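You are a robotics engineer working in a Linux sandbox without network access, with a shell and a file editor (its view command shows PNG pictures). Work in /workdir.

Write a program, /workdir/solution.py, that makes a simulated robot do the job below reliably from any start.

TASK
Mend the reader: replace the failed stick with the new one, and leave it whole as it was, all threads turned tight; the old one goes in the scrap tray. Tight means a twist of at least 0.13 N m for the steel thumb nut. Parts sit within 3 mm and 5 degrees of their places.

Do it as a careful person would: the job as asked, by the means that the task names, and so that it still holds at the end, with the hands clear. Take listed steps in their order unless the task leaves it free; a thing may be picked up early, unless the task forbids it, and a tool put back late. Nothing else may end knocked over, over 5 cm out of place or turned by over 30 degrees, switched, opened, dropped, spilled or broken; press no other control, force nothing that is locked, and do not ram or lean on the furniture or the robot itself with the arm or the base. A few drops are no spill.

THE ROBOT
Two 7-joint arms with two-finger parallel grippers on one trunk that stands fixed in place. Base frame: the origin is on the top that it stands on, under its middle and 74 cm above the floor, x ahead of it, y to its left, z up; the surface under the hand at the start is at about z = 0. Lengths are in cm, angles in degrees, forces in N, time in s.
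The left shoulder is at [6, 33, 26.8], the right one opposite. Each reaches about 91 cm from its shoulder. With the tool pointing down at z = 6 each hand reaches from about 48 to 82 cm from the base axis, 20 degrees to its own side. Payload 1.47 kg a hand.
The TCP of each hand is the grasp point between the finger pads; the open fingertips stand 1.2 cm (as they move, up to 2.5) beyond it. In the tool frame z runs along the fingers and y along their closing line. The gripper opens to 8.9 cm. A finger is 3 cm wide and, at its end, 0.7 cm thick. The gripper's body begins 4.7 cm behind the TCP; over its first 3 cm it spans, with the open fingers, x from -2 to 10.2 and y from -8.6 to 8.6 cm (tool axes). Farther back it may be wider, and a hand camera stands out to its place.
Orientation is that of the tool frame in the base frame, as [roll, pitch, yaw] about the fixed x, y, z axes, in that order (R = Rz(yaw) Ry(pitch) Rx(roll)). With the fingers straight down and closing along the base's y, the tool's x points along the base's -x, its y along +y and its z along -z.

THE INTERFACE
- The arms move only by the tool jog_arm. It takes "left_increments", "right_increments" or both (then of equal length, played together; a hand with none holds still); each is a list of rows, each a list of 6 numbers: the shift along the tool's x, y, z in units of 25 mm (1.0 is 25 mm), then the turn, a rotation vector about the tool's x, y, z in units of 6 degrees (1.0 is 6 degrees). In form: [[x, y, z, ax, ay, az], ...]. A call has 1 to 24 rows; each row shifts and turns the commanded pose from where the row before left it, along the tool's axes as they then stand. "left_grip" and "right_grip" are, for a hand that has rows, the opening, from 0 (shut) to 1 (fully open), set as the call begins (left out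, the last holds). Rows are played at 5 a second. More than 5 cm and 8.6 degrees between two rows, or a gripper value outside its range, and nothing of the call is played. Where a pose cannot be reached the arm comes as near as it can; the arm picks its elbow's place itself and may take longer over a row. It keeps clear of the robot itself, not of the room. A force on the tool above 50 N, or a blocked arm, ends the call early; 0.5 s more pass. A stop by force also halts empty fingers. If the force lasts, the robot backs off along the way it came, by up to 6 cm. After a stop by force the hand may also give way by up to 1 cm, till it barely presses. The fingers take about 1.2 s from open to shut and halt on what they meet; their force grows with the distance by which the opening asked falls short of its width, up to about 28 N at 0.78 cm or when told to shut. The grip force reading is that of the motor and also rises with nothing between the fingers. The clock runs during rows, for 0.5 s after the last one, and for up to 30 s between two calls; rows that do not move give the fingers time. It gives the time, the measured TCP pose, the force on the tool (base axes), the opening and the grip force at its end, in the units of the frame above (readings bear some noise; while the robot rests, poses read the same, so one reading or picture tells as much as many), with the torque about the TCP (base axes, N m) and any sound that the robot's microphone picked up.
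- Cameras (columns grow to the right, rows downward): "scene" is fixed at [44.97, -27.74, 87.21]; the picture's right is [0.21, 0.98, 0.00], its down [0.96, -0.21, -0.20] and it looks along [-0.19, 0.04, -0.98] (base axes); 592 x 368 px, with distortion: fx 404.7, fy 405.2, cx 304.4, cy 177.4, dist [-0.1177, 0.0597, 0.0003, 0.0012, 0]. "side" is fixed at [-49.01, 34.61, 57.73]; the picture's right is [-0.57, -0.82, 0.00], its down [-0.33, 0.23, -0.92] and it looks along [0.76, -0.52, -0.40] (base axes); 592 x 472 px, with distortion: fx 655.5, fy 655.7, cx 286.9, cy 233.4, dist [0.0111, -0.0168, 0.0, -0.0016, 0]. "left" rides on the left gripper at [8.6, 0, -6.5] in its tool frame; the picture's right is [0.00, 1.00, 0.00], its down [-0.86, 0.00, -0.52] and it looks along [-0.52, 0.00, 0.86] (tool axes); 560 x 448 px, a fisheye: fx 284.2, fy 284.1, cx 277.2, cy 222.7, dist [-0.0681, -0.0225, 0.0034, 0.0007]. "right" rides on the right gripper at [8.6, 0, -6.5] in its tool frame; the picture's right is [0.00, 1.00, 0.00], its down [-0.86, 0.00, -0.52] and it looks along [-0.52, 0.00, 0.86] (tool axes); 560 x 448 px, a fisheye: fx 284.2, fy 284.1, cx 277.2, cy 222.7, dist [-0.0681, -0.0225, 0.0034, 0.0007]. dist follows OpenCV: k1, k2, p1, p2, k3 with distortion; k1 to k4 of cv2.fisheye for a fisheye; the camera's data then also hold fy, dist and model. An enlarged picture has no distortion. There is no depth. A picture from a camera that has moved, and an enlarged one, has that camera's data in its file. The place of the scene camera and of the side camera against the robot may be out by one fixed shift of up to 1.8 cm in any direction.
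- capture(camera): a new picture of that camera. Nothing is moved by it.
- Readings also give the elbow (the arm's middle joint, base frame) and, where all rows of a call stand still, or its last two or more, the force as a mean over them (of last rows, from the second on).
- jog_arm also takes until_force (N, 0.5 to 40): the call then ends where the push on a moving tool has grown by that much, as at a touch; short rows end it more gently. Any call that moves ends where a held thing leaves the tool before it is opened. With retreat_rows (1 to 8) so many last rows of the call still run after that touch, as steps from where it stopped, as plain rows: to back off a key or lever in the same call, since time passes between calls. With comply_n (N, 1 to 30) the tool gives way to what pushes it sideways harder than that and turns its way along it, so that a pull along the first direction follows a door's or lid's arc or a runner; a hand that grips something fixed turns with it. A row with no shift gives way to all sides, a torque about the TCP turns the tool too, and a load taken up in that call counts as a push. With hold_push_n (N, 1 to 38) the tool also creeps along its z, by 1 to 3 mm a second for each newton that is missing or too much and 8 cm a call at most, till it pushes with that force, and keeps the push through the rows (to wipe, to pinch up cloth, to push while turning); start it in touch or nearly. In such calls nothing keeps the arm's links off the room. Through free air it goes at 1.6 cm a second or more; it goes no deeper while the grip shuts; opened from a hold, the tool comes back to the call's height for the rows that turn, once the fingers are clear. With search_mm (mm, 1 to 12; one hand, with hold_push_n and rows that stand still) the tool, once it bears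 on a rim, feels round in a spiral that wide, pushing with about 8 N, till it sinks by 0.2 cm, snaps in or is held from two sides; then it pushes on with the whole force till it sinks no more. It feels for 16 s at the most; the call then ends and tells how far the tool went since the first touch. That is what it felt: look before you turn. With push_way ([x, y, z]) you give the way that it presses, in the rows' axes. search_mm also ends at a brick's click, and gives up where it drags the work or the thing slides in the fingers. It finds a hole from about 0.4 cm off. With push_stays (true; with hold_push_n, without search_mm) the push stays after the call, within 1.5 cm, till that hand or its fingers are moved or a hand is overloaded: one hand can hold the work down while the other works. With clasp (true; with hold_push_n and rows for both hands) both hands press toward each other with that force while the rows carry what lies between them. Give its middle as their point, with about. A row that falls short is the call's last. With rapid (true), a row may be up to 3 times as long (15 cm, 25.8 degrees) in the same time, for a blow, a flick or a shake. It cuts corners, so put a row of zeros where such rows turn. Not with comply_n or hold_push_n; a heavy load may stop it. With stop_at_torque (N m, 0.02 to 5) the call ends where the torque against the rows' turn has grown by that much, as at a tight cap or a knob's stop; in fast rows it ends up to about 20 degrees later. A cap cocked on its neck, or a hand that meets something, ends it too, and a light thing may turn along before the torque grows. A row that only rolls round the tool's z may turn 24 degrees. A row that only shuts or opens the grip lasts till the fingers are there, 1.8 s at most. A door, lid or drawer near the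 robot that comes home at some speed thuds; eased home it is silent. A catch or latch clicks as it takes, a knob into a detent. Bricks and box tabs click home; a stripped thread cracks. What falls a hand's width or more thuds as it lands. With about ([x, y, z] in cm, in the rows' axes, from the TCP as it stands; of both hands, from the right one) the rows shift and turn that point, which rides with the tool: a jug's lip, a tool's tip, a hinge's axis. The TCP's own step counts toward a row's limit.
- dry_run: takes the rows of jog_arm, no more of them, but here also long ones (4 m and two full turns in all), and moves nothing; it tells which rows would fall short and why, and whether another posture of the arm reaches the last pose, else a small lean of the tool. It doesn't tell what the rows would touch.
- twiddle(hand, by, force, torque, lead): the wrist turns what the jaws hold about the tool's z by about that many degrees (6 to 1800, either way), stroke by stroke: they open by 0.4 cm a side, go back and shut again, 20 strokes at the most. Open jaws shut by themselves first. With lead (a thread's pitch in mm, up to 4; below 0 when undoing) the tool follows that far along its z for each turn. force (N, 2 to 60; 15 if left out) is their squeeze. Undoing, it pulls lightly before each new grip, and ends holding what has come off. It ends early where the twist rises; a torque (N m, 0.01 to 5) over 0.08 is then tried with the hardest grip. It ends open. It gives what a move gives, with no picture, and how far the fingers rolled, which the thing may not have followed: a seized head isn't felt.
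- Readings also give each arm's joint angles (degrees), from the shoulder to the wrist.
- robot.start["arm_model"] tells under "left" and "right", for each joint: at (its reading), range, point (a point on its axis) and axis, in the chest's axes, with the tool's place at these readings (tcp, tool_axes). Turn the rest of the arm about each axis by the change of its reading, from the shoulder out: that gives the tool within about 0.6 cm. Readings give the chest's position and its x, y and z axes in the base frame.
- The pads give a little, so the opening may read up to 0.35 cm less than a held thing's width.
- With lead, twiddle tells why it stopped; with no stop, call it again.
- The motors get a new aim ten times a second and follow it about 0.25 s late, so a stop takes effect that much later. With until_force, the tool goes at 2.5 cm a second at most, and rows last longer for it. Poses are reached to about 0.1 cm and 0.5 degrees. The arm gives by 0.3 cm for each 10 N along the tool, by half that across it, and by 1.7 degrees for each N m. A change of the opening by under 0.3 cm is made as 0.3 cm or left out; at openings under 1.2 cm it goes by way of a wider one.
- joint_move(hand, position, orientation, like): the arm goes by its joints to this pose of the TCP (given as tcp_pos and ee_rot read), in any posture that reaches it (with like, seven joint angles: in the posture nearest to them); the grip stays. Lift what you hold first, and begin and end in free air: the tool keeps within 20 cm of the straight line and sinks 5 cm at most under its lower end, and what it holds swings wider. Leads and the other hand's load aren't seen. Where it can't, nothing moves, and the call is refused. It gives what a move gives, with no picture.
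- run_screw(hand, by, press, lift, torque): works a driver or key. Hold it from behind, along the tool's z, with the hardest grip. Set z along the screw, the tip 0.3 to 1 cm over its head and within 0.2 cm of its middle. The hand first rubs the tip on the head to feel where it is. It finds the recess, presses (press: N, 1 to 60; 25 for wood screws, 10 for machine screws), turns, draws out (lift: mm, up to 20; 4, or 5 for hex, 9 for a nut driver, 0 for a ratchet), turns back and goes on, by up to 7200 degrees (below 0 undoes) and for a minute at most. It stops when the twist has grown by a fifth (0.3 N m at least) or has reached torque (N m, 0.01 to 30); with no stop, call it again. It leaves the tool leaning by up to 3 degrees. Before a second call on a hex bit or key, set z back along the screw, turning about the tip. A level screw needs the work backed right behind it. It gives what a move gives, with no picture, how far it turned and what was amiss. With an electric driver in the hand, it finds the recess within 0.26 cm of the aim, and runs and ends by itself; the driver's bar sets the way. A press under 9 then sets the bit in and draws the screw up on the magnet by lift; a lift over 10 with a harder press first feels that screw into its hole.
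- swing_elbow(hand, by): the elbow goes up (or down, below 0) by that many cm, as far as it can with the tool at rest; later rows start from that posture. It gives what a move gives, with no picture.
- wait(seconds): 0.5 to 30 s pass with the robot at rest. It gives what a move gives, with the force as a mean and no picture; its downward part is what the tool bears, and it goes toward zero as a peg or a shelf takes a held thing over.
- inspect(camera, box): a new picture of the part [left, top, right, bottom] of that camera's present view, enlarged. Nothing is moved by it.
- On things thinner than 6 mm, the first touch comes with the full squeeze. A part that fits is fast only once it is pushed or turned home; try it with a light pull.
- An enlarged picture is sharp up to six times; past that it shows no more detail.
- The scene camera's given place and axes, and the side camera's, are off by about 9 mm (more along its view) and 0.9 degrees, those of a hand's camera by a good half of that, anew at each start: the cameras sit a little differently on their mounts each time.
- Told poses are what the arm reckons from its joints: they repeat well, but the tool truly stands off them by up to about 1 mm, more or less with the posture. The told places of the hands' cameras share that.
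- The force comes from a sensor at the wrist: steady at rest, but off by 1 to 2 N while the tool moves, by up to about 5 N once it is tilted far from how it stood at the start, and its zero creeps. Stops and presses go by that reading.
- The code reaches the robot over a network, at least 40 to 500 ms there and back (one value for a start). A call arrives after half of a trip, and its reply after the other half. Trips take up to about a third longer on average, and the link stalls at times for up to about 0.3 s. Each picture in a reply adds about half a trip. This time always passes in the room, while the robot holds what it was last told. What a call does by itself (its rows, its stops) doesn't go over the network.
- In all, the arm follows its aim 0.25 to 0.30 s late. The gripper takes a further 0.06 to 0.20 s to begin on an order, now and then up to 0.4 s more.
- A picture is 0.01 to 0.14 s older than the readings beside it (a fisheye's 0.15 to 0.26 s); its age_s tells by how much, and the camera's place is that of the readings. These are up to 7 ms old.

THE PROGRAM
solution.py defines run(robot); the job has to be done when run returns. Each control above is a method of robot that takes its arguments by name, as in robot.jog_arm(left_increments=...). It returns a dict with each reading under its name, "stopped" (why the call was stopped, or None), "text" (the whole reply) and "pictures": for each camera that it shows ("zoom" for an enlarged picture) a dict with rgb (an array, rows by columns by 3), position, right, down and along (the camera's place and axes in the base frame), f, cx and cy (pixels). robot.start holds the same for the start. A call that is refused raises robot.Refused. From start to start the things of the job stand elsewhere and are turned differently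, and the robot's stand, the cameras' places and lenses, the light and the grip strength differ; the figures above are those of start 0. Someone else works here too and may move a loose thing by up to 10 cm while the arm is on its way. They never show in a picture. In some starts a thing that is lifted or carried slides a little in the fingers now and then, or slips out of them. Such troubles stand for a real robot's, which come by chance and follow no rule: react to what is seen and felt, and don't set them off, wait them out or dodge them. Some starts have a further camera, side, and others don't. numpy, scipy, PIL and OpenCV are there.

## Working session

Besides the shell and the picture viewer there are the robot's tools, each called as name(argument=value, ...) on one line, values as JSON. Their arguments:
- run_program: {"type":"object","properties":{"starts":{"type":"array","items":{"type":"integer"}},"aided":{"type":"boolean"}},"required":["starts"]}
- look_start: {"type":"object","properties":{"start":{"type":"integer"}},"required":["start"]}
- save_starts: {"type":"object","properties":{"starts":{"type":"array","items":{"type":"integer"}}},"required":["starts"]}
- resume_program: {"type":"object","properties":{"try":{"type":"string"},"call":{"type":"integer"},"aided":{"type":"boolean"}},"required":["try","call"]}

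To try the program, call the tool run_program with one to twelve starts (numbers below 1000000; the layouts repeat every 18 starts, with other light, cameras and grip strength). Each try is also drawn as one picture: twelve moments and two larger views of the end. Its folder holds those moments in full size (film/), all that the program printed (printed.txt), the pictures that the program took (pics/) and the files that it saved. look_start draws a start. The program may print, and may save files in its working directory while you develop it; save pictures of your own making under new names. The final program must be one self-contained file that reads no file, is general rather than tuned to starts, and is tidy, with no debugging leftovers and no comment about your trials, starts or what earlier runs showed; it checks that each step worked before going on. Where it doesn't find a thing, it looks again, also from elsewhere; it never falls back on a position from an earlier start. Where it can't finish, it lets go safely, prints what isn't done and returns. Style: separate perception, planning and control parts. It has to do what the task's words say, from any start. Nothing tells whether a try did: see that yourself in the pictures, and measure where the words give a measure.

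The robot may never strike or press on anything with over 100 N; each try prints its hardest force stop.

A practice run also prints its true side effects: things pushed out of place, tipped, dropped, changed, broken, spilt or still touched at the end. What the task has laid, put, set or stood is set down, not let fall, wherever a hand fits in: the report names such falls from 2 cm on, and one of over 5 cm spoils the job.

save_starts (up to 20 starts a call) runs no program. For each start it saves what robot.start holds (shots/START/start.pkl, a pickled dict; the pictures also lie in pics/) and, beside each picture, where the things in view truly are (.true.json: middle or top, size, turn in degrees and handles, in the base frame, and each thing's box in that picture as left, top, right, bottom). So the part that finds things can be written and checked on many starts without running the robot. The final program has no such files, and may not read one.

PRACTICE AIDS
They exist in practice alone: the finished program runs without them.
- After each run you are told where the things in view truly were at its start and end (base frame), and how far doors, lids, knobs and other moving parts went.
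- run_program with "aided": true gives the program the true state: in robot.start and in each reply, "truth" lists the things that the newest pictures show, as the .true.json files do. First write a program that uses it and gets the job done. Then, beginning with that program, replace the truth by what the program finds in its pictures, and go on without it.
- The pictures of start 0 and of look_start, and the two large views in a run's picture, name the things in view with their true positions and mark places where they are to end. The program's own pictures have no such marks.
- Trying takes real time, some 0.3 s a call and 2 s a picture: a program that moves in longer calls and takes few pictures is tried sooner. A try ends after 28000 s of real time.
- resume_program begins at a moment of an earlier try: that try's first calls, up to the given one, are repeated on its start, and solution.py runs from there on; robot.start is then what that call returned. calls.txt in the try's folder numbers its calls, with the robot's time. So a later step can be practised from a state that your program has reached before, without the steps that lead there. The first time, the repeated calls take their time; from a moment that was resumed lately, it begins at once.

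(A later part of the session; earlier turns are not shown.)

```bash
cd /workdir && cat src/10_parts.py
```

```text
# ======================================================================================
# Part models.  Each part's frame lies under its middle, x along it; the reader's x
# points to the socket.
# ======================================================================================

STUD_X, STUD_TOP, PLATE_TOP = 8.0, 3.9, 1.2
NUTS, STICKS = ("first nut", "second nut"), ("old stick", "new stick")
SEATS = {"old stick": shift(0.6, 0, 1.4), "new stick": shift(0.6, 0, 1.4), "plug": shift(-4.2, 0, 1.62),
         "heat sink": shift(z=2.2), "hood": shift(z=2.6),
         "first nut": shift(-STUD_X, 0, 2.9), "second nut": shift(STUD_X, 0, 2.9)}
THREAD_LENGTH = 0.5     # a nut that has run off its thread rests this much above its seat
PLUG_PROUD = 0.16       # a plug that has not snapped in stands this much above its seat
STICK_TRAVEL = 0.57     # a stick lifts out this far behind its seat
NUT_HEIGHT, STICK_HEIGHT, PLUG_HEIGHT, PIN_LENGTH, TRAY_FLOOR = 1.1, 0.8, 1.225, 0.8, 0.4


class Shape:
    """What the cameras can see of a part: edges, round rods, solids and coloured spots.

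    face: the height of the face by which it is best known from above.
    repeat: the turn after which it looks the same, 0 for a round part.
    echoes: shifts along x that bring some of its edges onto others.
    telltales: the colours without which it is something else.
    """

    def __init__(self, face, repeat, spacing=0.2, echoes=(), telltales=()):
        self.face, self.repeat, self.spacing, self.echoes, self.telltales = face, repeat, spacing, echoes, telltales
        self.points, self.tangents, self.weights = np.zeros((0, 3)), np.zeros((0, 3)), np.zeros(0)
        self.rods, self.blocks, self.solids, self.spots = [], [], [], {}

    @property
    def radius(self):
        return np.linalg.norm(self.points[:, :2], axis=1).max()

    def _add(self, points, tangents, weight):
        self.points = np.vstack([self.points, points])
        self.tangents = np.vstack([self.tangents, tangents])
        self.weights = np.r_[self.weights, np.full(len(points), weight)]

    def line(self, start, end, weight=1.0, trim=0.1):
        start, end = np.array(start, float), np.array(end, float)
        length, way = np.linalg.norm(end - start), unit(end - start)
        count = max(2, round((length - 2 * trim) / self.spacing))
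        steps = trim + (np.arange(count) + 0.5) / count * (length - 2 * trim)
        self._add(start + steps[:, None] * way, np.tile(way, (count, 1)), weight)

    def loop(self, outline, z, weight=1.0, trim=0.1, sides=None):
        for side in range(len(outline)) if sides is None else sides:
            self.line([*outline[side], z], [*outline[(side + 1) % len(outline)], z], weight, trim)

    def circle(self, x, y, z, radius, weight=1.0):
        ring = polygon(0, 0, 1, max(16, round(2 * np.pi * radius / self.spacing)), 4)
        self._add(np.c_[[x, y] + radius * ring, np.full(len(ring), z)],
                  np.c_[-ring[:, 1], ring[:, 0], np.zeros(len(ring))], weight)

    def rod(self, x, y, radius, bottom, top, weight=1.0):
        self.rods.append((np.array([x, y]), radius, bottom, top, weight))
        self.block(polygon(x, y, radius - 0.005), bottom, top)

    def block(self, outline, bottom, top):
        self.blocks.append((outline, bottom, top))
        self.solids.append(Solid.prism(outline, bottom, top))

    def slab(self, outline, bottom, top, trim=0.1):
        self.loop(outline, top, trim=trim)
        self.block(outline, bottom, top)

    def add_spots(self, colour, spots):
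        self.spots[colour] = np.vstack([self.spots.get(colour, np.zeros((0, 3))), spots])

    def paint(self, colour, xs, ys, z):
        self.add_spots(colour, list(itertools.product(xs, ys, [z])))

    def paint_round(self, colour, radius, z):
        self.add_spots(colour, np.c_[polygon(0, 0, radius + 0.02, 8), np.full(8, z)])

    def corners(self):
        return np.vstack([np.c_[outline, np.full(len(outline), z)]
                          for outline, bottom, top in self.blocks for z in (bottom, top)])

    def edges_for(self, eye):
        """All edge points with their tangents and weights; a rod's sides depend on the eye."""
        points, tangents, weights = [self.points], [self.tangents], [self.weights]
        for middle, radius, bottom, top, weight in self.rods:
            toward = eye[:2] - middle
            if weight and np.linalg.norm(toward) > 4 * radius:
                heights = np.linspace(bottom + 0.1, top - 0.1, 8)
                for side in (-1, 1):
                    angle = np.arctan2(toward[1], toward[0]) + side * np.arccos(radius / np.linalg.norm(toward))
                    foot = middle + radius * np.array([np.cos(angle), np.sin(angle)])
                    points.append(np.c_[np.tile(foot, (8, 1)), heights])
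                    tangents.append(np.tile([0.0, 0.0, 1.0], (8, 1)))
                    weights.append(np.full(8, weight))
        return np.vstack(points), np.vstack(tangents), np.concatenate(weights)

    def add(self, other, pose):
        """Takes in another shape that stands upright at this pose."""
        rotation, (x, y, z) = pose[:2, :2].T, place_of(pose)
        self.points = np.vstack([self.points, carry(pose, other.points)])
        self.tangents = np.vstack([self.tangents, other.tangents @ pose[:3, :3].T])
        self.weights = np.r_[self.weights, other.weights]
        self.rods += [(middle @ rotation + [x, y], radius, bottom + z, top + z, weight)
                      for middle, radius, bottom, top, weight in other.rods]
        for outline, bottom, top in other.blocks:
            self.block(outline @ rotation + [x, y], bottom + z, top + z)
        for colour, spots in other.spots.items():
            self.add_spots(colour, carry(pose, spots))
        if other.radius > self.radius / 2 and other.face + z > self.face:
            self.face, self.repeat = other.face + z, min(self.repeat, other.repeat)


def base_shape():
    shape = Shape(PLATE_TOP, 360)
    shape.slab(rectangle(-9.4, 9.4, 3.3), 0, PLATE_TOP - 0.01)
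    shape.loop(rectangle(-3.4, 6.6, 2.4), PLATE_TOP)
    shape.slab(rectangle(4.0, 4.8, 1.3), PLATE_TOP, 1.92)
    shape.paint("blue", np.linspace(-2.5, 6, 6), (-1.9, 1.9), PLATE_TOP)
    shape.paint("grey", np.linspace(-8.5, 8.5, 6), (-2.85, 2.85), PLATE_TOP)
    for x in (-STUD_X, STUD_X):
        shape.slab(polygon(x, 0, 0.6, 6, 30), PLATE_TOP, 2.2, trim=0.05)
        shape.rod(x, 0, 0.25, 2.2, STUD_TOP - 0.15)
        shape.block(polygon(x, 0, 0.17), STUD_TOP - 0.15, STUD_TOP)
    return shape


def sink_shape():
    shape = Shape(0.4, 180)
    shape.slab(rectangle(-9, 9, 2.2), 0, 0.4, trim=0.25)
    shape.loop(rectangle(-9, 9, 2.2), 0, 0.3, trim=0.25)
    shape.loop(rectangle(-3.1, 3.1, 2.15), 1.7, 0.5, sides=(0, 2))
    shape.block(rectangle(-3.1, 3.1, 2.15), 0.4, 1.7)
    for side in (-1, 1):
        shape.circle(side * STUD_X, 0, 0.4, 0.295)
        shape.circle(side * 4.2, 0, 0.4, 0.85)
    shape.paint("grey", (-7, -6, 6, 7), (-1.5, 1.5), 0.4)
    return shape


def hood_shape():
    shape = Shape(2.4, 180)
    shape.slab(rectangle(-5.55, 5.55, 2.4), 0, 2.4, trim=0.2)
    shape.loop(rectangle(-2, 2, 2), 2.4)
    shape.slab(rectangle(-9, 9, 1.4), 0, 0.3, trim=0.2)
    shape.loop(rectangle(-9, 9, 1.4), 0, 0.3, trim=0.2)
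    for side in (-1, 1):
        shape.circle(side * STUD_X, 0, 0.3, 0.295)
    shape.paint("blue", (-4.8, -3.8, -2.8, 2.8, 3.8, 4.8), (-1.6, 0, 1.6), 2.4)
    shape.paint("blue", (-6.9, -6.3, 6.3, 6.9), (-0.9, 0.9), 0.3)
    shape.paint("dark", (-1.3, 0, 1.3), (-1.3, 0, 1.3), 2.4)
    return shape


def nut_shape():
    shape = Shape(NUT_HEIGHT, 0, spacing=0.1)
    shape.circle(0, 0, NUT_HEIGHT, 1.02, 0.5)
    shape.circle(0, 0, NUT_HEIGHT, 0.28)
    shape.block(polygon(0, 0, 1.0), 0, NUT_HEIGHT)
    shape.paint("grey", (-0.5, 0.5), (-0.5, 0.5), NUT_HEIGHT)
    return shape


def plug_shape():
    shape = Shape(PLUG_HEIGHT, 0, spacing=0.1)
    for z, radius, weight in ((PLUG_HEIGHT, 0.68, 0.5), (1.135, 0.74, 0.5), (0, 0.74, 0.5), (-PIN_LENGTH, 0.14, 0.3)):
        shape.circle(0, 0, z, radius, weight)
    shape.block(polygon(0, 0, 0.67), 1.135, PLUG_HEIGHT - 0.01)
    shape.rod(0, 0, 0.74, 0, 1.13)
    shape.rod(0, 0, 0.25, -0.55, 0, 0.5)
    shape.block(polygon(0, 0, 0.13), -PIN_LENGTH, -0.55)
    shape.paint("yellow", (-0.3, 0, 0.3), (-0.3, 0, 0.3), PLUG_HEIGHT)
    return shape


def fallen_nut_shape():
    shape = Shape(NUT_HEIGHT, 0, spacing=0.1)
    shape.rod(0, 0, 1.06, 0.08, NUT_HEIGHT - 0.08)
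    shape.block(polygon(0, 0, 0.95), 0, NUT_HEIGHT)
    for z, paint in ((0, -0.04), (NUT_HEIGHT, NUT_HEIGHT)):
        shape.circle(0, 0, z, 1.02, 0.5)
        shape.circle(0, 0, z, 0.28)
        shape.paint("grey", (-0.5, 0.5), (-0.5, 0.5), paint)
    return shape


def fallen_plug_shape():
    shape = plug_shape()
    for radius, z in ((0.75, 0.3), (0.75, 0.9), (0.25, -0.5)):
        shape.paint_round("yellow", radius, z)
    return shape


def stick_shape(label):
    echoes = [0.4 * k for k in range(-4, 5) if k]
    shape = Shape(STICK_HEIGHT, 360, spacing=0.15, echoes=echoes, telltales=(label, "copper"))
    shape.slab(rectangle(-3.4, 3.4, 1.1), 0, STICK_HEIGHT - 0.01)
    shape.loop(rectangle(-3.0, 3.0, 0.95), STICK_HEIGHT - 0.01)
    shape.loop(rectangle(-4.38, -3.4, 1.1), 0.22, 2.2, sides=(0, 2, 3))      # only the ends show which way it lies
    shape.loop(rectangle(3.4, 3.82, 1.0), 0.22, 2.2, sides=(0, 1, 2))
    shape.block(rectangle(-4.38, -3.4, 1.1), 0.1, 0.22)
    shape.block(rectangle(3.4, 3.82, 1.0), 0.1, 0.22)
    shape.paint(label, (-2.75, 2.75), (-0.6, 0, 0.6), STICK_HEIGHT)
    shape.paint("copper", (-3.2, 3.2), (-0.6, 0, 0.6), STICK_HEIGHT)
    shape.paint("green", (-4.2, -3.9), (-0.7, 0, 0.7), 0.22)
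    return shape


def fallen_stick_shape(label):
    shape = stick_shape(label)
    shape.loop(rectangle(-3.4, 3.4, 1.1), 0)
    shape.loop(rectangle(-4.38, -3.4, 1.1), 0.1, 2.2, sides=(0, 2, 3))
    shape.loop(rectangle(3.4, 3.82, 1.0), 0.1, 2.2, sides=(0, 1, 2))
    shape.paint("copper", (-2.75, -1, 1, 2.75), (-0.6, 0, 0.6), -0.04)
    shape.paint("green", (-4.2, -3.9), (-0.7, 0, 0.7), 0.06)
    return shape


def tray_shape():
    shape = Shape(2.2, 180, spacing=0.3)
    shape.loop(rectangle(-6.5, 6.5, 3.75), 2.2, trim=1.0)
    shape.block(rectangle(-6.3, 6.3, 3.55), 0, TRAY_FLOOR)
    for side in (-1, 1):
        shape.block(rectangle(-6.4, 6.4, 0.15) + [0, side * 3.5], 0, 2.1)
        shape.block(rectangle(-0.15, 0.15, 3.6) + [side * 6.25, 0], 0, 2.1)
    shape.paint("red", np.linspace(-5.5, 5.5, 6), (-2.8, 2.8), 2.2)
    shape.paint("red", (-5.5, 5.5), (-1, 1), 2.2)
    return shape


SHAPES = {"reader": base_shape(), "heat sink": sink_shape(), "hood": hood_shape(), "plug": plug_shape(),
          "first nut": nut_shape(), "second nut": nut_shape(), "tray": tray_shape(),
          "old stick": stick_shape("red"), "new stick": stick_shape("green")}
FALLEN_SHAPES = {**SHAPES, "plug": fallen_plug_shape(), **dict.fromkeys(NUTS, fallen_nut_shape()),
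                 "old stick": fallen_stick_shape("red"), "new stick": fallen_stick_shape("green")}


def aslant(name, lean):
    """A part that leans by this angle about its y, with its lowest point on the table."""
    shape = FALLEN_SHAPES[name]
    pose = turn(y=lean) @ shift(z=-shape.face / 2)
    return raised(pose, -carry(pose, shape.corners())[:, 2].min())


UPRIGHT = np.eye(4)
RESTS = {**dict.fromkeys(SHAPES, [UPRIGHT]),        # the ways in which a part may lie after a fall
         **{nut: [UPRIGHT, aslant(nut, -90)] for nut in NUTS},
         **{stick: [UPRIGHT, aslant(stick, 180)] for stick in STICKS},
         "plug": [UPRIGHT, aslant("plug", -90), aslant("plug", 180)]}


def finger_reach(opening):
    """How far the fingertips stand beyond the TCP."""
    return np.sqrt(5.5 ** 2 - (opening / 2 - 0.9) ** 2) - 3.0


def hand_boxes(opening):
    """The hand as boxes (x, y, z) in the tool frame: four for the fingers, four for their links and base, the rest."""
    tip, half = finger_reach(opening), opening / 2
    knuckle = 5.3 + 0.38 * opening
    boxes = [((-width, width), sorted((side * half, side * (half + thickness))), span)
             for width, thickness, span in ((1.6, 0.75, (tip - 4.7, tip)), (0.9, 1.6, (tip - 4.7, tip - 1.15)),
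                                            (1.8, 2.2, (-5.0, tip - 3.8))) for side in (-1, 1)]
    return boxes + [((-1.8, 1.8), (-knuckle, knuckle), (-8.5, -4.0)),
                    ((-2.9, 2.9), (-5.2, 5.2), (-8.5, -4.7)),
                    ((-3.8, 3.8), (-5.3, 5.3), (-18.5, -8.5)),
                    ((-5.7, -3.4), (-2.2, 2.2), (-12.7, -8.5)),
                    ((3.8, 8.0), (-0.6, 0.6), (-14.0, -8.5)),
                    ((7.4, 11.2), (-1.8, 1.8), (-10.5, -6.8)),
                    ((-3.9, 3.9), (-3.9, 3.9), (-29.5, -18.5))]


def hand_solids(tool, opening):
    return [Solid.box(*box).moved(tool) for box in hand_boxes(opening)]


def box_edges(box, spacing):
    """Points along a box's edges."""
    axes = [np.linspace(low, high, int((high - low) / spacing) + 2) for low, high in box]
    grid = np.array(list(itertools.product(*axes)))
    return grid[sum(np.isin(grid[:, k], box[k]) * 1 for k in range(3)) >= 2]


def finger_points(opening):
    return np.vstack([box_edges(box, 0.35) for box in hand_boxes(opening)[:4]])


def hand_points(opening):
    return np.vstack([box_edges(box, 1.2) for box in hand_boxes(opening)])
```

```bash
cd /workdir && cat src/36_grasps.py
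```

```text
Grasp = collections.namedtuple("Grasp", "height width opening back tilts")
NUT_GRASP = Grasp(height=0.33, width=2.1, opening=3.2, back=0.0, tilts=(0,))
STICK_GRASP = Grasp(height=0.18, width=2.2, opening=3.2, back=0.0, tilts=(0, -14, 14))
GRASPS = {"hood": Grasp(height=1.1, width=4.8, opening=6.2, back=0.0, tilts=(0, -18, 18)),
          "heat sink": Grasp(height=0.25, width=4.4, opening=6.0, back=0.0, tilts=(0, -14, 14)),
          "plug": Grasp(height=0.22, width=1.47, opening=2.6, back=0.35, tilts=(0, -15, 15)),
          "first nut": NUT_GRASP, "second nut": NUT_GRASP, "old stick": STICK_GRASP, "new stick": STICK_GRASP}
FINGER_HALF_WIDTH = 1.5

# How a fallen part is righted: the leans from which it topples upright when let go, and those at which it is laid
# down between two grasps; each with its cost.
Righting = collections.namedtuple("Righting", "topples halfway")
RIGHTINGS = {"plug": Righting({}, {90: 5, 112: 6}),
             **dict.fromkeys(NUTS, Righting({20: 1, 40: 2}, {90: 5, 112: 6})),
             **dict.fromkeys(STICKS, Righting({70: 0.5, 77: 1.5}, {180: 11}))}


def grasp_pose(grasp, azimuth, tilt):
    """The tool in a part's frame: jaws across the azimuth, the fingers' lowest corner at the grasp's height."""
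    height = grasp.height + FINGER_HALF_WIDTH * np.sin(np.radians(abs(tilt)))
    return shift(-grasp.back, 0, height) @ pointing_down(azimuth, tilt) @ shift(z=-finger_reach(grasp.width))


def grasps_of(name, azimuths=(0, 180)):
    """The ways to hold a part, each with a cost."""
    grasp = GRASPS[name]
    return [(grasp_pose(grasp, azimuth, tilt), 1.0 * (tilt != 0) + abs(wrap(2 * azimuth)) / 100)
            for azimuth in azimuths for tilt in grasp.tilts]


def plug_grasps():
    """Ways to hold the plug in its hole, the open fingers clear of the stick: (tool, opening, cost)."""
    opening, stick = GRASPS["plug"].opening, SHAPES["old stick"].solids[0].moved(SEATS["old stick"])
    options = [(SEATS["plug"] @ turn(z=yaw) @ shift(-back) @ pose, opening, cost + abs(yaw) / 40 + back)
               for yaw, back in ((0, 0), *itertools.product((-25, 25), (0, 0.56))) for pose, cost in grasps_of("plug")]
    return [option for option in options if stick.distance(carry(option[0], finger_points(opening))).min() > 0.1]


def table_costs(tools, drops):
    """The cost of each tool pose for meeting the table, which may stop the fingers short by so much."""
    def lowest(points):
        return (tools[:, 2, :3] @ points.T).min(1) + tools[:, 2, 3]

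    fingers = lowest(finger_points(2.0))
    return 100 * ((lowest(HAND_BODY) < 0.8) | (fingers < -np.array(drops))) + 3 * ramp(fingers, 0, -1)


def fallen_grasps(name, pose, solids, random):
    """The ways to hold a part that lies anyhow among these solids: (spin of the part, grasp, cost)."""
    grasp, shape = GRASPS[name], SHAPES[name]
    if shape.repeat:    # headings: spin, azimuth, tilt and the shifts along the part and across the pad
        tilts = (0, -15, 15, -30, 30) if pose[2, 2] > 0 else (180, 165, 195, 128, 232, 122, 238)
        headings = itertools.product((0,), (0, 180), tilts, np.linspace(-2.4, 2.4, 5), (0, -1.35, 1.35))
    else:
        level = np.degrees(np.arctan2(pose[2, 1], pose[2, 0]))
        headings = itertools.product(level + np.arange(0, 360, 30), (0,), range(-180, 180, 15), (0,), (0, -1.1, 1.1))
    ups = np.array([0.55, 0.35, 0.2, 0])    # how far up the pad it is held
    waist, tip = shape.corners()[:, 2].max() / 2, finger_reach(grasp.width)
    fingers = np.vstack([finger_points(grasp.opening), finger_points(grasp.width)])
    fingers = fingers[fingers[:, 2] > tip - 3]

    def room(tools, points):
        points = np.einsum("nij,pj->npi", tools[:, :3, :3], points) + tools[:, None, :3, 3]
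        return np.min([points[..., 2]] + [solid.distance(points) for solid in solids], axis=(0, 2))

    options = []
    for spin, azimuth, tilt, along, across in headings:
        frame, heading = pose @ turn(z=spin), pointing_down(azimuth, tilt)
        lean, roll = 180 - lean_of(frame @ heading), abs(frame[2, 1])
        if lean < 66 and roll < 0.65:
            grasps = np.array([shift(along, 0, waist) @ heading @ shift(across, 0, up - tip) for up in ups])
            gaps = np.minimum(room(frame @ grasps, fingers), room(frame @ grasps, HAND_BODY) - 0.6)
            costs = 4 * tightness(ups, 0.45, 0) + (abs(along) + abs(across)) / 2 + random.uniform(0, 0.7, len(ups))
            costs += 3 * tightness(gaps, 0.35, 0.05) + 100 * (gaps < 0.05)
            slant = abs(wrap(2 * tilt)) / 60 if shape.repeat else 0
            if costs.min() < 100:
                options.append((turn(z=spin), grasps[costs.argmin()], costs.min() + lean / 60 + 2 * roll + slant))
    if not options:
        raise Unreachable(f"the fingers can't get at the {name} where it lies")
    return options


def presses(spot, sides, tilts, solids=SHAPES["reader"].solids[1:]):
    """Ways to put shut fingers on a spot among solids, the wrist leaning to a side: (tool, opening, cost)."""
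    tip = np.array([(x, y, finger_reach(0)) for x in (-FINGER_HALF_WIDTH, FINGER_HALF_WIDTH) for y in (-0.7, 0.7)])
    fingers, options = finger_points(0), []
    for side, tilt, azimuth in itertools.product(sides, tilts, range(0, 360, 45)):
        pose = turn(z=side) @ turn(y=tilt) @ pointing_down(azimuth)
        corners = carry(pose, tip)
        lowest = corners[corners[:, 2] < corners[:, 2].min() + 0.01].mean(0)
        pose = shift(*(spot - lowest)) @ pose
        if min(solid.distance(carry(pose, fingers)).min() for solid in solids) > 0.25:
            options.append((pose, 0.0, (tilt - tilts[0]) / 30 + 0.4 * (azimuth % 90 != 0)))
    return options


def stick_presses():
    """Ways to hold the reader down by its stick, leaning away from the plug."""
    top = SEATS["old stick"][2, 3] + STICK_HEIGHT
    return [(pose, opening, cost + tipping) for x, tipping in ((1.0, 0), (1.8, 0.5), (2.9, 2))
            for pose, opening, cost in presses((x, 0, top), (-70, -35, 0, 35, 70), (18, 27, 36))]


def top_presses(spot, tilts, solids):
    """Ways to press on a spot, upright if that can be."""
    leaning = presses(spot, range(0, 360, 45), tilts, solids)
    return presses(spot, (0,), (0,), solids) + [(pose, opening, cost + 1.5) for pose, opening, cost in leaning]


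def plug_presses():
    """Ways to press on the plug's head."""
    return top_presses(carry(SEATS["plug"], (0, 0, PLUG_HEIGHT + PLUG_PROUD)), (12,), SHAPES["reader"].solids)


def plate_presses():
    """Ways to hold the reader down by a corner of its plate, leaning away from the bay."""
    return [press for end, edge in itertools.product((-1, 1), (-1, 1))
            for press in presses((8.5 * end, 2.2 * edge, PLATE_TOP),
                                 edge * (90 - end * np.array([0, 45, 90])), (10, 20, 30))]


class Parking:
    """Finds places on the bare table for the parts that come off."""

    def __init__(self, arms, world, floor):
        self.world, self.floor = world, floor
        self.shoulders = np.array([arm.chain.shoulder[:2] for arm in arms.values()])

    @staticmethod
    def footprint(name):
        reach = GRASPS[name].opening / 2 + 1.2
        fingers = box_edges(((-1.6, 1.6), (-reach, reach), (0, 0)), 1.5)
        corners = SHAPES[name].corners()
        body = box_edges([(low, high) for low, high in zip(corners.min(0), corners.max(0) * [1, 1, 0])], 1.5)
        return np.unique(np.vstack([fingers, body, body * [1, 0, 0]]), axis=0)

    def cramped(self, name, poses):
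        """Whether something stands where the fingers would be, for a part at each of these poses."""
        terrain, footprint = self.floor.terrain(self.world, [name]), 1.15 * self.footprint(name)
        return np.array([self.floor.grid.read(terrain, carry(pose, footprint)).any() for pose in poses])

    def lies_free(self, name):
        """Whether a part lies flat on the table, with room for the fingers round it."""
        pose = self.world.pose(name)
        return name != "plug" and lean_of(pose) < 8 and pose[2, 3] < 0.3 and not self.cramped(name, [pose])[0]

    def drags(self, name):
        """Shifts that draw a loose part out into the open, and their costs."""
        grid, solids, pose = self.floor.grid, self.world.solids(without=[name]), self.world.pose(name)
        points = carry(pose, np.vstack([SHAPES[name].points, SHAPES[name].corners()]))
        ways = np.array([(x, y, 0) for length in (4, 7, 10) for x, y in polygon(0, 0, length, 12)])
        shifts = np.array([shift(*way) for way in ways])
        paths = points + np.array([0, 0.1, 0.3, 0.5, 0.75, 1])[:, None, None, None] * ways[:, None]
        gaps = np.min([solid.distance(paths) for solid in solids], axis=(0, 3))
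        pushes = (gaps < np.minimum(gaps[0], 0.3) - 0.15).any(0) | grid.read(self.floor.clutter, paths[3:]).any((0, 2))
        room = grid.read(self.floor.depth(self.floor.terrain(self.world, [name]) == 0), paths[-1]).min(1)
        return shifts, 100 * pushes + 2 * tightness(room, 3, 0) + 8 * self.cramped(name, shifts @ levelled(pose))

    def ranked(self, name, blocked):
        """All poses with room for the part, the best first, and their costs."""
        grid, reader = self.floor.grid, self.world.pose("reader")
        room, seen_room = self.floor.depth(blocked == 0), self.floor.depth((blocked == 0) & self.floor.known)
        places = Grid(place_of(reader) - 38, place_of(reader) + 38, 1.5).points().reshape(-1, 3)
        places = places[grid.read(room, places) > 2]
        reach = np.linalg.norm(places[:, None, :2] - self.shoulders, axis=2)
        way_there, holder = np.linspace(place_of(reader), places, 30), self.world.parent(name)
        own_reach = reach[:, [HANDS.index(holder)]] if holder in HANDS else reach
        shared = 4 if name in NUTS else 1   # either hand may bring the plug to a nut
        far = (0.05 * np.linalg.norm(places - place_of(reader), axis=1)
               + 3 * grid.read(self.floor.clutter, way_there).any(0)                        # not behind other things
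               + 2 * (tightness(own_reach, 28, 20) + tightness(own_reach, 60, 70)).min(1)   # easy for one hand
               + shared * (tightness(reach, 24, 14) + tightness(reach, 60, 74)).max(1)      # and better for both
               + 2 * tightness(np.linalg.norm(places, axis=1), 20, 12))                     # away from the trunk
        poses, costs = [], []
        for yaw in range(-180, 180, 15 if SHAPES[name].repeat else 60):
            rotation = turn(z=yaw_of(reader) + yaw)
            footprints = places[:, None] + carry(rotation, self.footprint(name))
            fits, gap = grid.read(room, footprints).min(1) > 0.7, grid.read(seen_room, footprints).min(1)
            poses += [shift(*place) @ rotation for place in places[fits]]
            costs += list((far + 2 * tightness(gap, 3, 0.7) + abs(yaw) / 300)[fits])
        if not poses:
            raise Failure(f"there is no room to put the {name} down")
        order = np.argsort(costs)
        return np.array(poses)[order], np.array(costs)[order]

    def places(self, name, count=50):
        """A spread of good places for a part that leave room for the covers still to come off."""
        floor = self.floor
        blocked = (floor.clutter | (floor.terrain(self.world) > 0)).astype(np.float32)
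        blocked[:, floor.grid.xs < 0] = blocked[[0, -1]] = blocked[:, -1] = 1     # the table may end behind the trunk
        for later in ("heat sink", "hood"):
            if later != name and self.world.parent(later) == "reader":
                best = self.ranked(later, blocked)[0][0]
                floor.grid.fill(blocked, carry(best, 1.08 * SHAPES[later].corners()), 1)
        poses, costs = self.ranked(name, blocked)
        chosen, left = [], np.ones(len(poses), bool)
        while left.any() and len(chosen) < count:
            chosen.append(left.argmax())
            offsets = poses - poses[chosen[-1]]
            left &= (np.linalg.norm(offsets[:, :2, 3], axis=1) > 5) | (np.linalg.norm(offsets[:, :2, 0], axis=1) > 0.7)
        return [Place(None, poses[k], costs[k] - costs[0]) for k in chosen]
```

```bash
cd /workdir && for s in 221 214 217 212; do echo "== $s"; grep -h "PRINT\|FAIL" runs/060_start$s/log.txt | cut -c1-150; done; sed -n '/now righting/,$p' runs/060_start221/log.txt | awk '$1>=155' | grep -v "FALLEN new stick [12]\|ROUTE\|APPROACH\|TRAVEL" | cut -c1-190 | head -50
```

```text
== 221
  79  226.3 PRINT now righting
 114  355.9 FAIL in travel the new stick slipped out of the fingers
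 114  355.9 FAIL in move_part the new stick slipped out of the fingers
 114  355.9 PRINT Trouble: the new stick slipped out of the fingers; looking for it.
== 214
  95  222.1 PRINT now righting
 143  385.1 FAIL in move_part the new stick had to be put down as it hung in the fingers
 143  385.1 PRINT Trouble: the new stick had to be put down as it hung in the fingers; looking for it.
== 217
  95  229.8 PRINT now righting
 136  374.8 FAIL in locate the new stick is not where it fell
 136  374.8 FAIL in move_part the new stick is not where it fell
 136  374.8 PRINT Trouble: the new stick is not where it fell; looking for it.
== 212
  99  247.6 PRINT now righting
 171  477.7 FAIL in travel the new stick slipped out of the fingers
 171  477.7 FAIL in move_part the new stick slipped out of the fingers
 171  477.7 PRINT Trouble: the new stick slipped out of the fingers; looking for it.
 181  504.7 FAIL in move_part the fingers can't get at the new stick where it lies
 181  504.7 PRINT Trouble: the fingers can't get at the new stick where it lies; trying another way.
 222  629.9 FAIL in locate the new stick is not where it fell
 222  629.9 FAIL in move_part the new stick is not where it fell
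 222  629.9 PRINT Trouble: the new stick is not where it fell; looking for it.
 261  745.2 FAIL in move_part the new stick could not be picked up
 261  745.2 PRINT Trouble: the new stick could not be picked up; trying another way.
 264  753.6 FAIL in locate the new stick is not where it fell
 264  753.6 FAIL in drag the new stick is not where it fell
 264  753.6 PRINT Trouble: the new stick is not where it fell; looking for it.
 287  828.5 FAIL in locate the new stick is not where it fell
 287  828.5 FAIL in move_part the new stick is not where it fell
 287  828.5 PRINT Trouble: the new stick is not where it fell; looking for it.
 312  907.0 FAIL in locate the new stick is not where it fell
 312  907.0 FAIL in move_part the new stick is not where it fell
 312  907.0 PRINT Trouble: the new stick is not where it fell; looking for it.
 345 1009.7 FAIL in locate the new stick is not where it fell
 345 1009.7 FAIL in move_part the new stick is not where it fell
 345 1009.7 PRINT Trouble: the new stick is not where it fell; looking for it.
 391 1163.3 FAIL in locate the new stick is not where it fell
 391 1163.3 FAIL in move_part the new stick is not where it fell
 391 1163.3 PRINT Trouble: the new stick is not where it fell; looking for it.
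 158  495.1 CHOOSE_VISIT ('left', np.int64(0)) cpu 0.0
 159  520.0   jog_a l 17 [ -4.77  -2.99   4.02  -0.24  -0.18 -70.  ] -> [21.95, -19.2, 11.94] [180.0, 0.2, 69.9] F [-0.5, 0.0, 0.8] T [-0.02, -0.08, 0.01] w 3.23 q [114  30 -47 107  26  55 1
 160  520.0 FIND_FALLEN new stick cpu 39.4
 160  520.0 CONFIRM False cpu 39.4
 160  520.0 MOVE_PART False cpu 48.7
 160  520.0 CHOOSE_VISIT ('left', np.int64(36)) cpu 6.3
 161  534.3   jog_a l 1 [0. 0. 0. 0. 0. 0.] grip=3.2 -> [21.95, -19.2, 11.93] [180.0, 0.2, 69.8] F [-0.6, 0.0, 0.9] T [-0.01, -0.09, 0.01] w 3.23   
 162  538.6   jog_a l 14 [  5.21  -3.99 -22.04   0.     0.1    0.12] -> [20.07, -12.89, 33.96] [-180.0, 0.0, 69.9] F [-0.4, 0.2, 0.9] T [-0.03, -0.06, 0.0] w 3.23 q [125   0 -53  98   0  81 
 163  544.3   joint l 1 [0. 0. 0. 0. 0. 0.] -> [23.14, -11.8, 33.99] [-179.8, 0.0, -155.8] F [-0.6, -0.1, 0.8] T [0.01, -0.09, 0.0] w 3.23 q [108   0 -39  99   0  81 -87]  
 164  548.2   jog_a l 14 [-11.08  -6.06  22.93   0.86  57.    -0.58] -> [25.4, -17.61, 7.34] [-179.0, -56.9, -155.7] F [-0.6, 0.1, 0.7] T [0.01, -0.11, 0.05] w 3.23 q [  73   43  -30   99   
 165  548.2 FALLEN new stick 3 0.88 [ 22.15 -19.19   0.85] yaw 25.0 lean 178.1 ERR [ 0.11 -0.01  0.05] yaw -0.0 tilt 90
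 165  548.2 LOCATE True cpu 1.7
 166  552.6   jog_a l 6 [-1.73  0.11  1.14  0.37 -0.16  0.85] force=6 -> [25.38, -17.52, 5.25] [-177.8, -56.8, -156.7] F [-0.6, 0.0, 0.5] T [0.02, -0.09, 0.04] w 3.23   
 167  555.0   jog_a l 7 [-1.99 -0.01  1.32 -0.01 -0.    0.09] force=5 -> [25.36, -17.61, 2.9] [-177.8, -56.8, -156.7] F [-0.6, 0.3, 0.4] T [-0.02, -0.08, 0.06] w 3.23   
 167  555.0 COME_DOWN True cpu 0.0
 168  556.5   jog_a l 1 [0. 0. 0. 0. 0. 0.] grip=1.2 -> [25.36, -17.61, 2.9] [-177.8, -56.8, -157.2] F [-0.5, 0.3, 0.6] T [0.0, -0.1, 0.04] w 2.21   
 168  556.5 CLOSE_ON True cpu 0.0
 169  559.6   jog_a l 10 [ 1.85 -0.04 -1.2  -0.27  0.01  0.05] force=9 -> [25.28, -17.61, 5.11] [-177.8, -56.8, -157.2] F [-0.6, 0.1, 0.2] T [0.0, -0.09, 0.03] w 2.21   
 170  566.0   jog_a l 24 [  7.7    5.68  -1.61  35.53 -59.1  -66.91] -> [18.07, -17.46, 11.66] [-178.9, 0.6, -76.0] F [-0.3, 0.2, 0.8] T [-0.04, -0.05, 0.01] w 2.21 q [128  29 -56 113  28  5
 171  571.0   jog_a l 20 [ -2.55   3.21   3.34 -31.54 -52.04 -61.4 ] -> [11.93, -16.49, 9.79] [180.0, 51.7, -4.9] F [-0.4, 0.0, 0.5] T [-0.01, -0.15, -0.02] w 2.21 q [ 99  45 -45  97  64 100
 172  571.0 REFIT new stick on left True rating 0.99 moved [-0.02  0.01  0.04  0.02  1.1  -0.  ] ERR [ 0.15  0.03 -0.08] yaw -0.9 tilt 161
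 173  573.2   jog_a l 2 [-0.03  0.02 -0.04  0.02  1.01  0.03] -> [11.97, -16.54, 9.78] [179.9, 50.9, -5.0] F [-0.6, 0.1, 0.5] T [-0.03, -0.15, 0.0] w 2.21   
 174  575.8   jog_a l 8 [ 1.9  -0.    1.54 -0.01  0.01 -0.03] force=5 -> [11.96, -16.54, 7.37] [179.9, 50.9, -5.0] F [-0.5, -0.1, 0.3] T [0.0, -0.12, -0.02] w 2.21   
 175  578.4   jog_a l 14 [ 1.01 -0.    0.82 -0.01  0.01 -0.03] force=3.5 -> [11.96, -16.57, 6.82] [179.9, 51.0, -5.0] F [-0.5, -0.1, 1.3] T [0.0, -0.06, -0.04] w 2.21   STOP stopped in row 8
 176  580.0   wait ([-0.7, -0.2, 1.2], [0.0, -0.06, -0.04]) ([-0.1, -0.1, 0.3], [0.03, -0.01, 0.0]) 
 176  580.0 SET_DOWN True cpu 0.0
 177  581.6   jog_a l 1 [0. 0. 0. 0. 0. 0.] grip=3.2 -> [11.97, -16.56, 6.8] [179.9, 51.0, -5.0] F [-0.4, -0.2, 0.7] T [0.0, -0.13, -0.03] w 3.2  HEARD thud 
 178  583.6   jog_a l 5 [-3.5   0.   -2.83  0.    0.    0.  ] -> [12.03, -16.56, 11.31] [179.9, 51.0, -5.0] F [-0.5, 0.0, 0.4] T [-0.02, -0.1, -0.01] w 3.2 q [ 98  42 -44  97  62  99  30]  
 179  583.6 REFIT new stick on None False rating 0.10 moved [-0.82 -0.01 -0.03  0.    0.91  0.23] ERR [-3.99  0.22 -0.03] yaw -0.6 tilt 90
 180  586.3   jog_a l 3 [-1.28 -0.01 -1.1   0.    0.    0.  ] -> [12.03, -16.5, 12.99] [179.9, 51.0, -5.0] F [-0.6, 0.1, 0.5] T [-0.02, -0.12, -0.01] w 3.2   
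 180  586.3 CHOOSE_VISIT ('left', np.int64(7)) cpu 0.0
 181  590.9   jog_a l 17 [-3.82  0.96 -1.22 16.76 50.96 34.98] -> [8.88, -16.28, 15.96] [-179.8, 0.0, -44.9] F [-0.6, 0.2, 0.8] T [-0.05, -0.09, 0.0] w 3.2 q [147  20 -65 117  21  56  26]  
 182  590.9 SEARCH_FALLEN new stick [  8.91 -16.26] 7 [([11.8, -16.4, 0.4], 90)]
 186  590.9 CHOOSE_VISIT ('left', np.int64(0)) cpu 0.0
 187  613.7   jog_a l 11 [ -0.    -0.04 -18.01   0.14  -0.    -0.07] -> [8.86, -16.19, 33.99] [-179.8, 0.0, -44.9] F [-0.8, 0.1, 0.8] T [-0.01, -0.11, 0.0] w 3.2 q [154   8 -72  95   8  82  
 188  616.3   joint l 1 [0. 0. 0. 0. 0. 0.] -> [11.87, -14.57, 34.03] [180.0, 0.1, 25.2] F [-0.5, 0.4, 0.8] T [-0.04, -0.09, 0.0] w 3.2 q [ 94   0 -12  98   0  81 108]  
 189  620.2   jog_a l 14 [-0.57  1.78 22.01  0.    0.03  0.03] -> [12.07, -16.51, 11.97] [180.0, 0.0, 25.1] F [-0.8, 0.2, 0.8] T [-0.04, -0.12, 0.01] w 3.2 q [ 91  13  -8 119   3  48 106]  
 190  620.2 FIND_FALLEN new stick cpu 21.7
 190  620.2 CONFIRM False cpu 22.1
 190  620.2 MOVE_PART False cpu 32.5
 190  620.2 CHOOSE_VISIT ('left', np.int64(0)) cpu 1.1
 191  628.2   jog_a l 1 [0. 0. 0. 0. 0. 0.] grip=3.2 -> [12.07, -16.52, 11.98] [180.0, 0.0, 25.0] F [-0.8, 0.3, 0.7] T [-0.04, -0.13, 0.01] w 3.2   
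 192  631.5   jog_a l 11 [ 0.    0.01  4.81 -0.   -0.   28.79] -> [12.05, -16.55, 7.18] [-179.9, 0.0, -3.9] F [-0.5, 0.2, 0.9] T [-0.04, -0.08, 0.0] w 3.2   
 193  631.5 RATE new stick left 1.00 [ 12.1  -16.51  -0.  ] yaw -3.8 moved [ 0.02 -0.   -0.    0.   -0.   -0.12] ERR [ 0.03 -0.09 -0.  ] yaw 0.2 tilt 90
 193  631.5 LOCATE True cpu 0.5
 194  634.8   jog_a l 6 [ 0.03 -0.01  2.1  -0.03 -0.    0.06] force=6 -> [12.09, -16.53, 5.02] [-179.9, 0.0, -3.8] F [-0.7, 0.3, 0.9] T [-0.06, -0.11, 0.01] w 3.2   
 195  637.2   jog_a l 7 [ 0.   -0.    2.38 -0.03  0.    0.01] force=5 -> [12.05, -16.5, 2.66] [-179.9, 0.0, -3.8] F [-0.8, 0.0, 1.0] T [0.0, -0.12, 0.01] w 3.2   
 195  637.2 COME_DOWN True cpu 0.0
 196  638.8   jog_a l 1 [0. 0. 0. 0. 0. 0.] grip=1.2 -> [12.05, -16.51, 2.67] [-179.9, 0.0, -3.8] F [-0.8, -0.1, 1.2] T [-0.01, -0.13, 0.0] w 2.21   
 196  638.8 CLOSE_ON True cpu 0.0
```

```bash
cd /workdir && cat dev/p_mix.py
```

```text
N = int(os.getcwd().split('start')[-1])
def truth(name): return [(t['centre'], t['tilt'], t['yaw']) for t in robot.truth if t['name'] == name and 'centre' in t]

def jam(job, robot):
    nut = 'first nut'
    R = lambda a: [0, 0, 0, 0, 0, a]
    def angle(arm):
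        robot.capture(camera=arm.name)
        t = min([t for t in robot.truth if t['name'] == 'steel thumb nut'], key=lambda t: np.linalg.norm(np.array(t['centre']) - place_of(arm.pose)))
        r = [t for t in robot.truth if t['name'] in ('reader base', 'fan hood')][0]
        return round((t['yaw'] - r['yaw'] + 90) % 180 - 90), r['centre'][:2], r['yaw']
    def group(way, x, rows, n, tag):
        arm, start = job.grab_nut(nut, way); out = []
        for i in range(n):
            arm.move(start @ shift(x), pace=1)
            s = arm.jog([STILL] + [between(shift(x), turn(z=way * 47 / rows) @ shift(x))] * rows, 0.0)
            out.append(f'w {arm.opening} Tz {arm.torque[2]} F {arm.force[:2]}' + (' STOP' if s else ''))
            ok = arm.opening > 1.8
            arm.grip(3.0)
            if not ok: break
        a = angle(arm); _print(tag, 'way', way, 'x', x, 'rows', rows, a, *out); arm.grip(3.2); arm.rise(job.HOVER)
        return a[0]
    for k in range(7):
        a = group(1, (-1.25, -1.4, -1.1)[k % 3], (4, 12)[k % 2], 2, 'tighten')
        if a <= -38: break
    for x, rows, n in ((0, 12, 3), (0, 2, 5), (-0.7, 2, 2), (-1.1, 4, 2), (-1.25, 4, 2), (-1.4, 4, 2), (-1.25, 12, 2), (-1.4, 12, 2)):
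        if group(-1, x, rows, n, 'undo') > 0: break

def flip_stick(job, robot):
    name = 'new stick'; w = job.world; F = aslant(name, 180)
    job.ways_to_hold = lambda n: [(s, F @ g, c) for s, g, c in fallen_grasps(n, w.pose(n) @ F, w.solids(without=[n]), job.planner.random)]
    for _ in range(4):
        places = [Place(None, p.offset @ aslant(name, lean) @ F, p.cost + c) for p in job.parking.places(name)[:25] for lean, c in ((70, .5), (-70, .5), (77, 1.5), (-77, 1.5))]
        places += [Place(None, p.offset @ F, p.cost) for p in job.halfway_places(name)]
        turns = job.half_turns[name]
        try: job.move_part(name, places, job.put_aside)
        except Dropped: job.find_fallen(name)
        _print('setup', place_of(w.pose(name)), lean_of(w.pose(name)), truth('new stick'))
        if lean_of(w.pose(name)) > 90: break
        job.half_turns[name] = turns + 1
    del job.ways_to_hold; job.half_turns.clear()
    log('PRINT', 'now righting')
    job.transfer(name)
    _print('righted', place_of(w.pose(name)), lean_of(w.pose(name)), truth('new stick'))

def flip_nut(job, robot):
    nut = 'first nut'; job.remove_nut(nut); job.turn_over(nut); job.fallen[nut] = []
    job.transfer(nut); _print('flipped', truth('steel thumb nut'))
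    job.fit_nut(nut); _print('fitted', truth('steel thumb nut'))

try: (jam if N in (20, 21, 22, 23) else flip_nut if N in (219, 215, 24) else flip_stick)(job, robot)
except Failure as e: _print('FAILED', e)
except Exception: _print(traceback.format_exc()[-900:])
raise SystemExit
```

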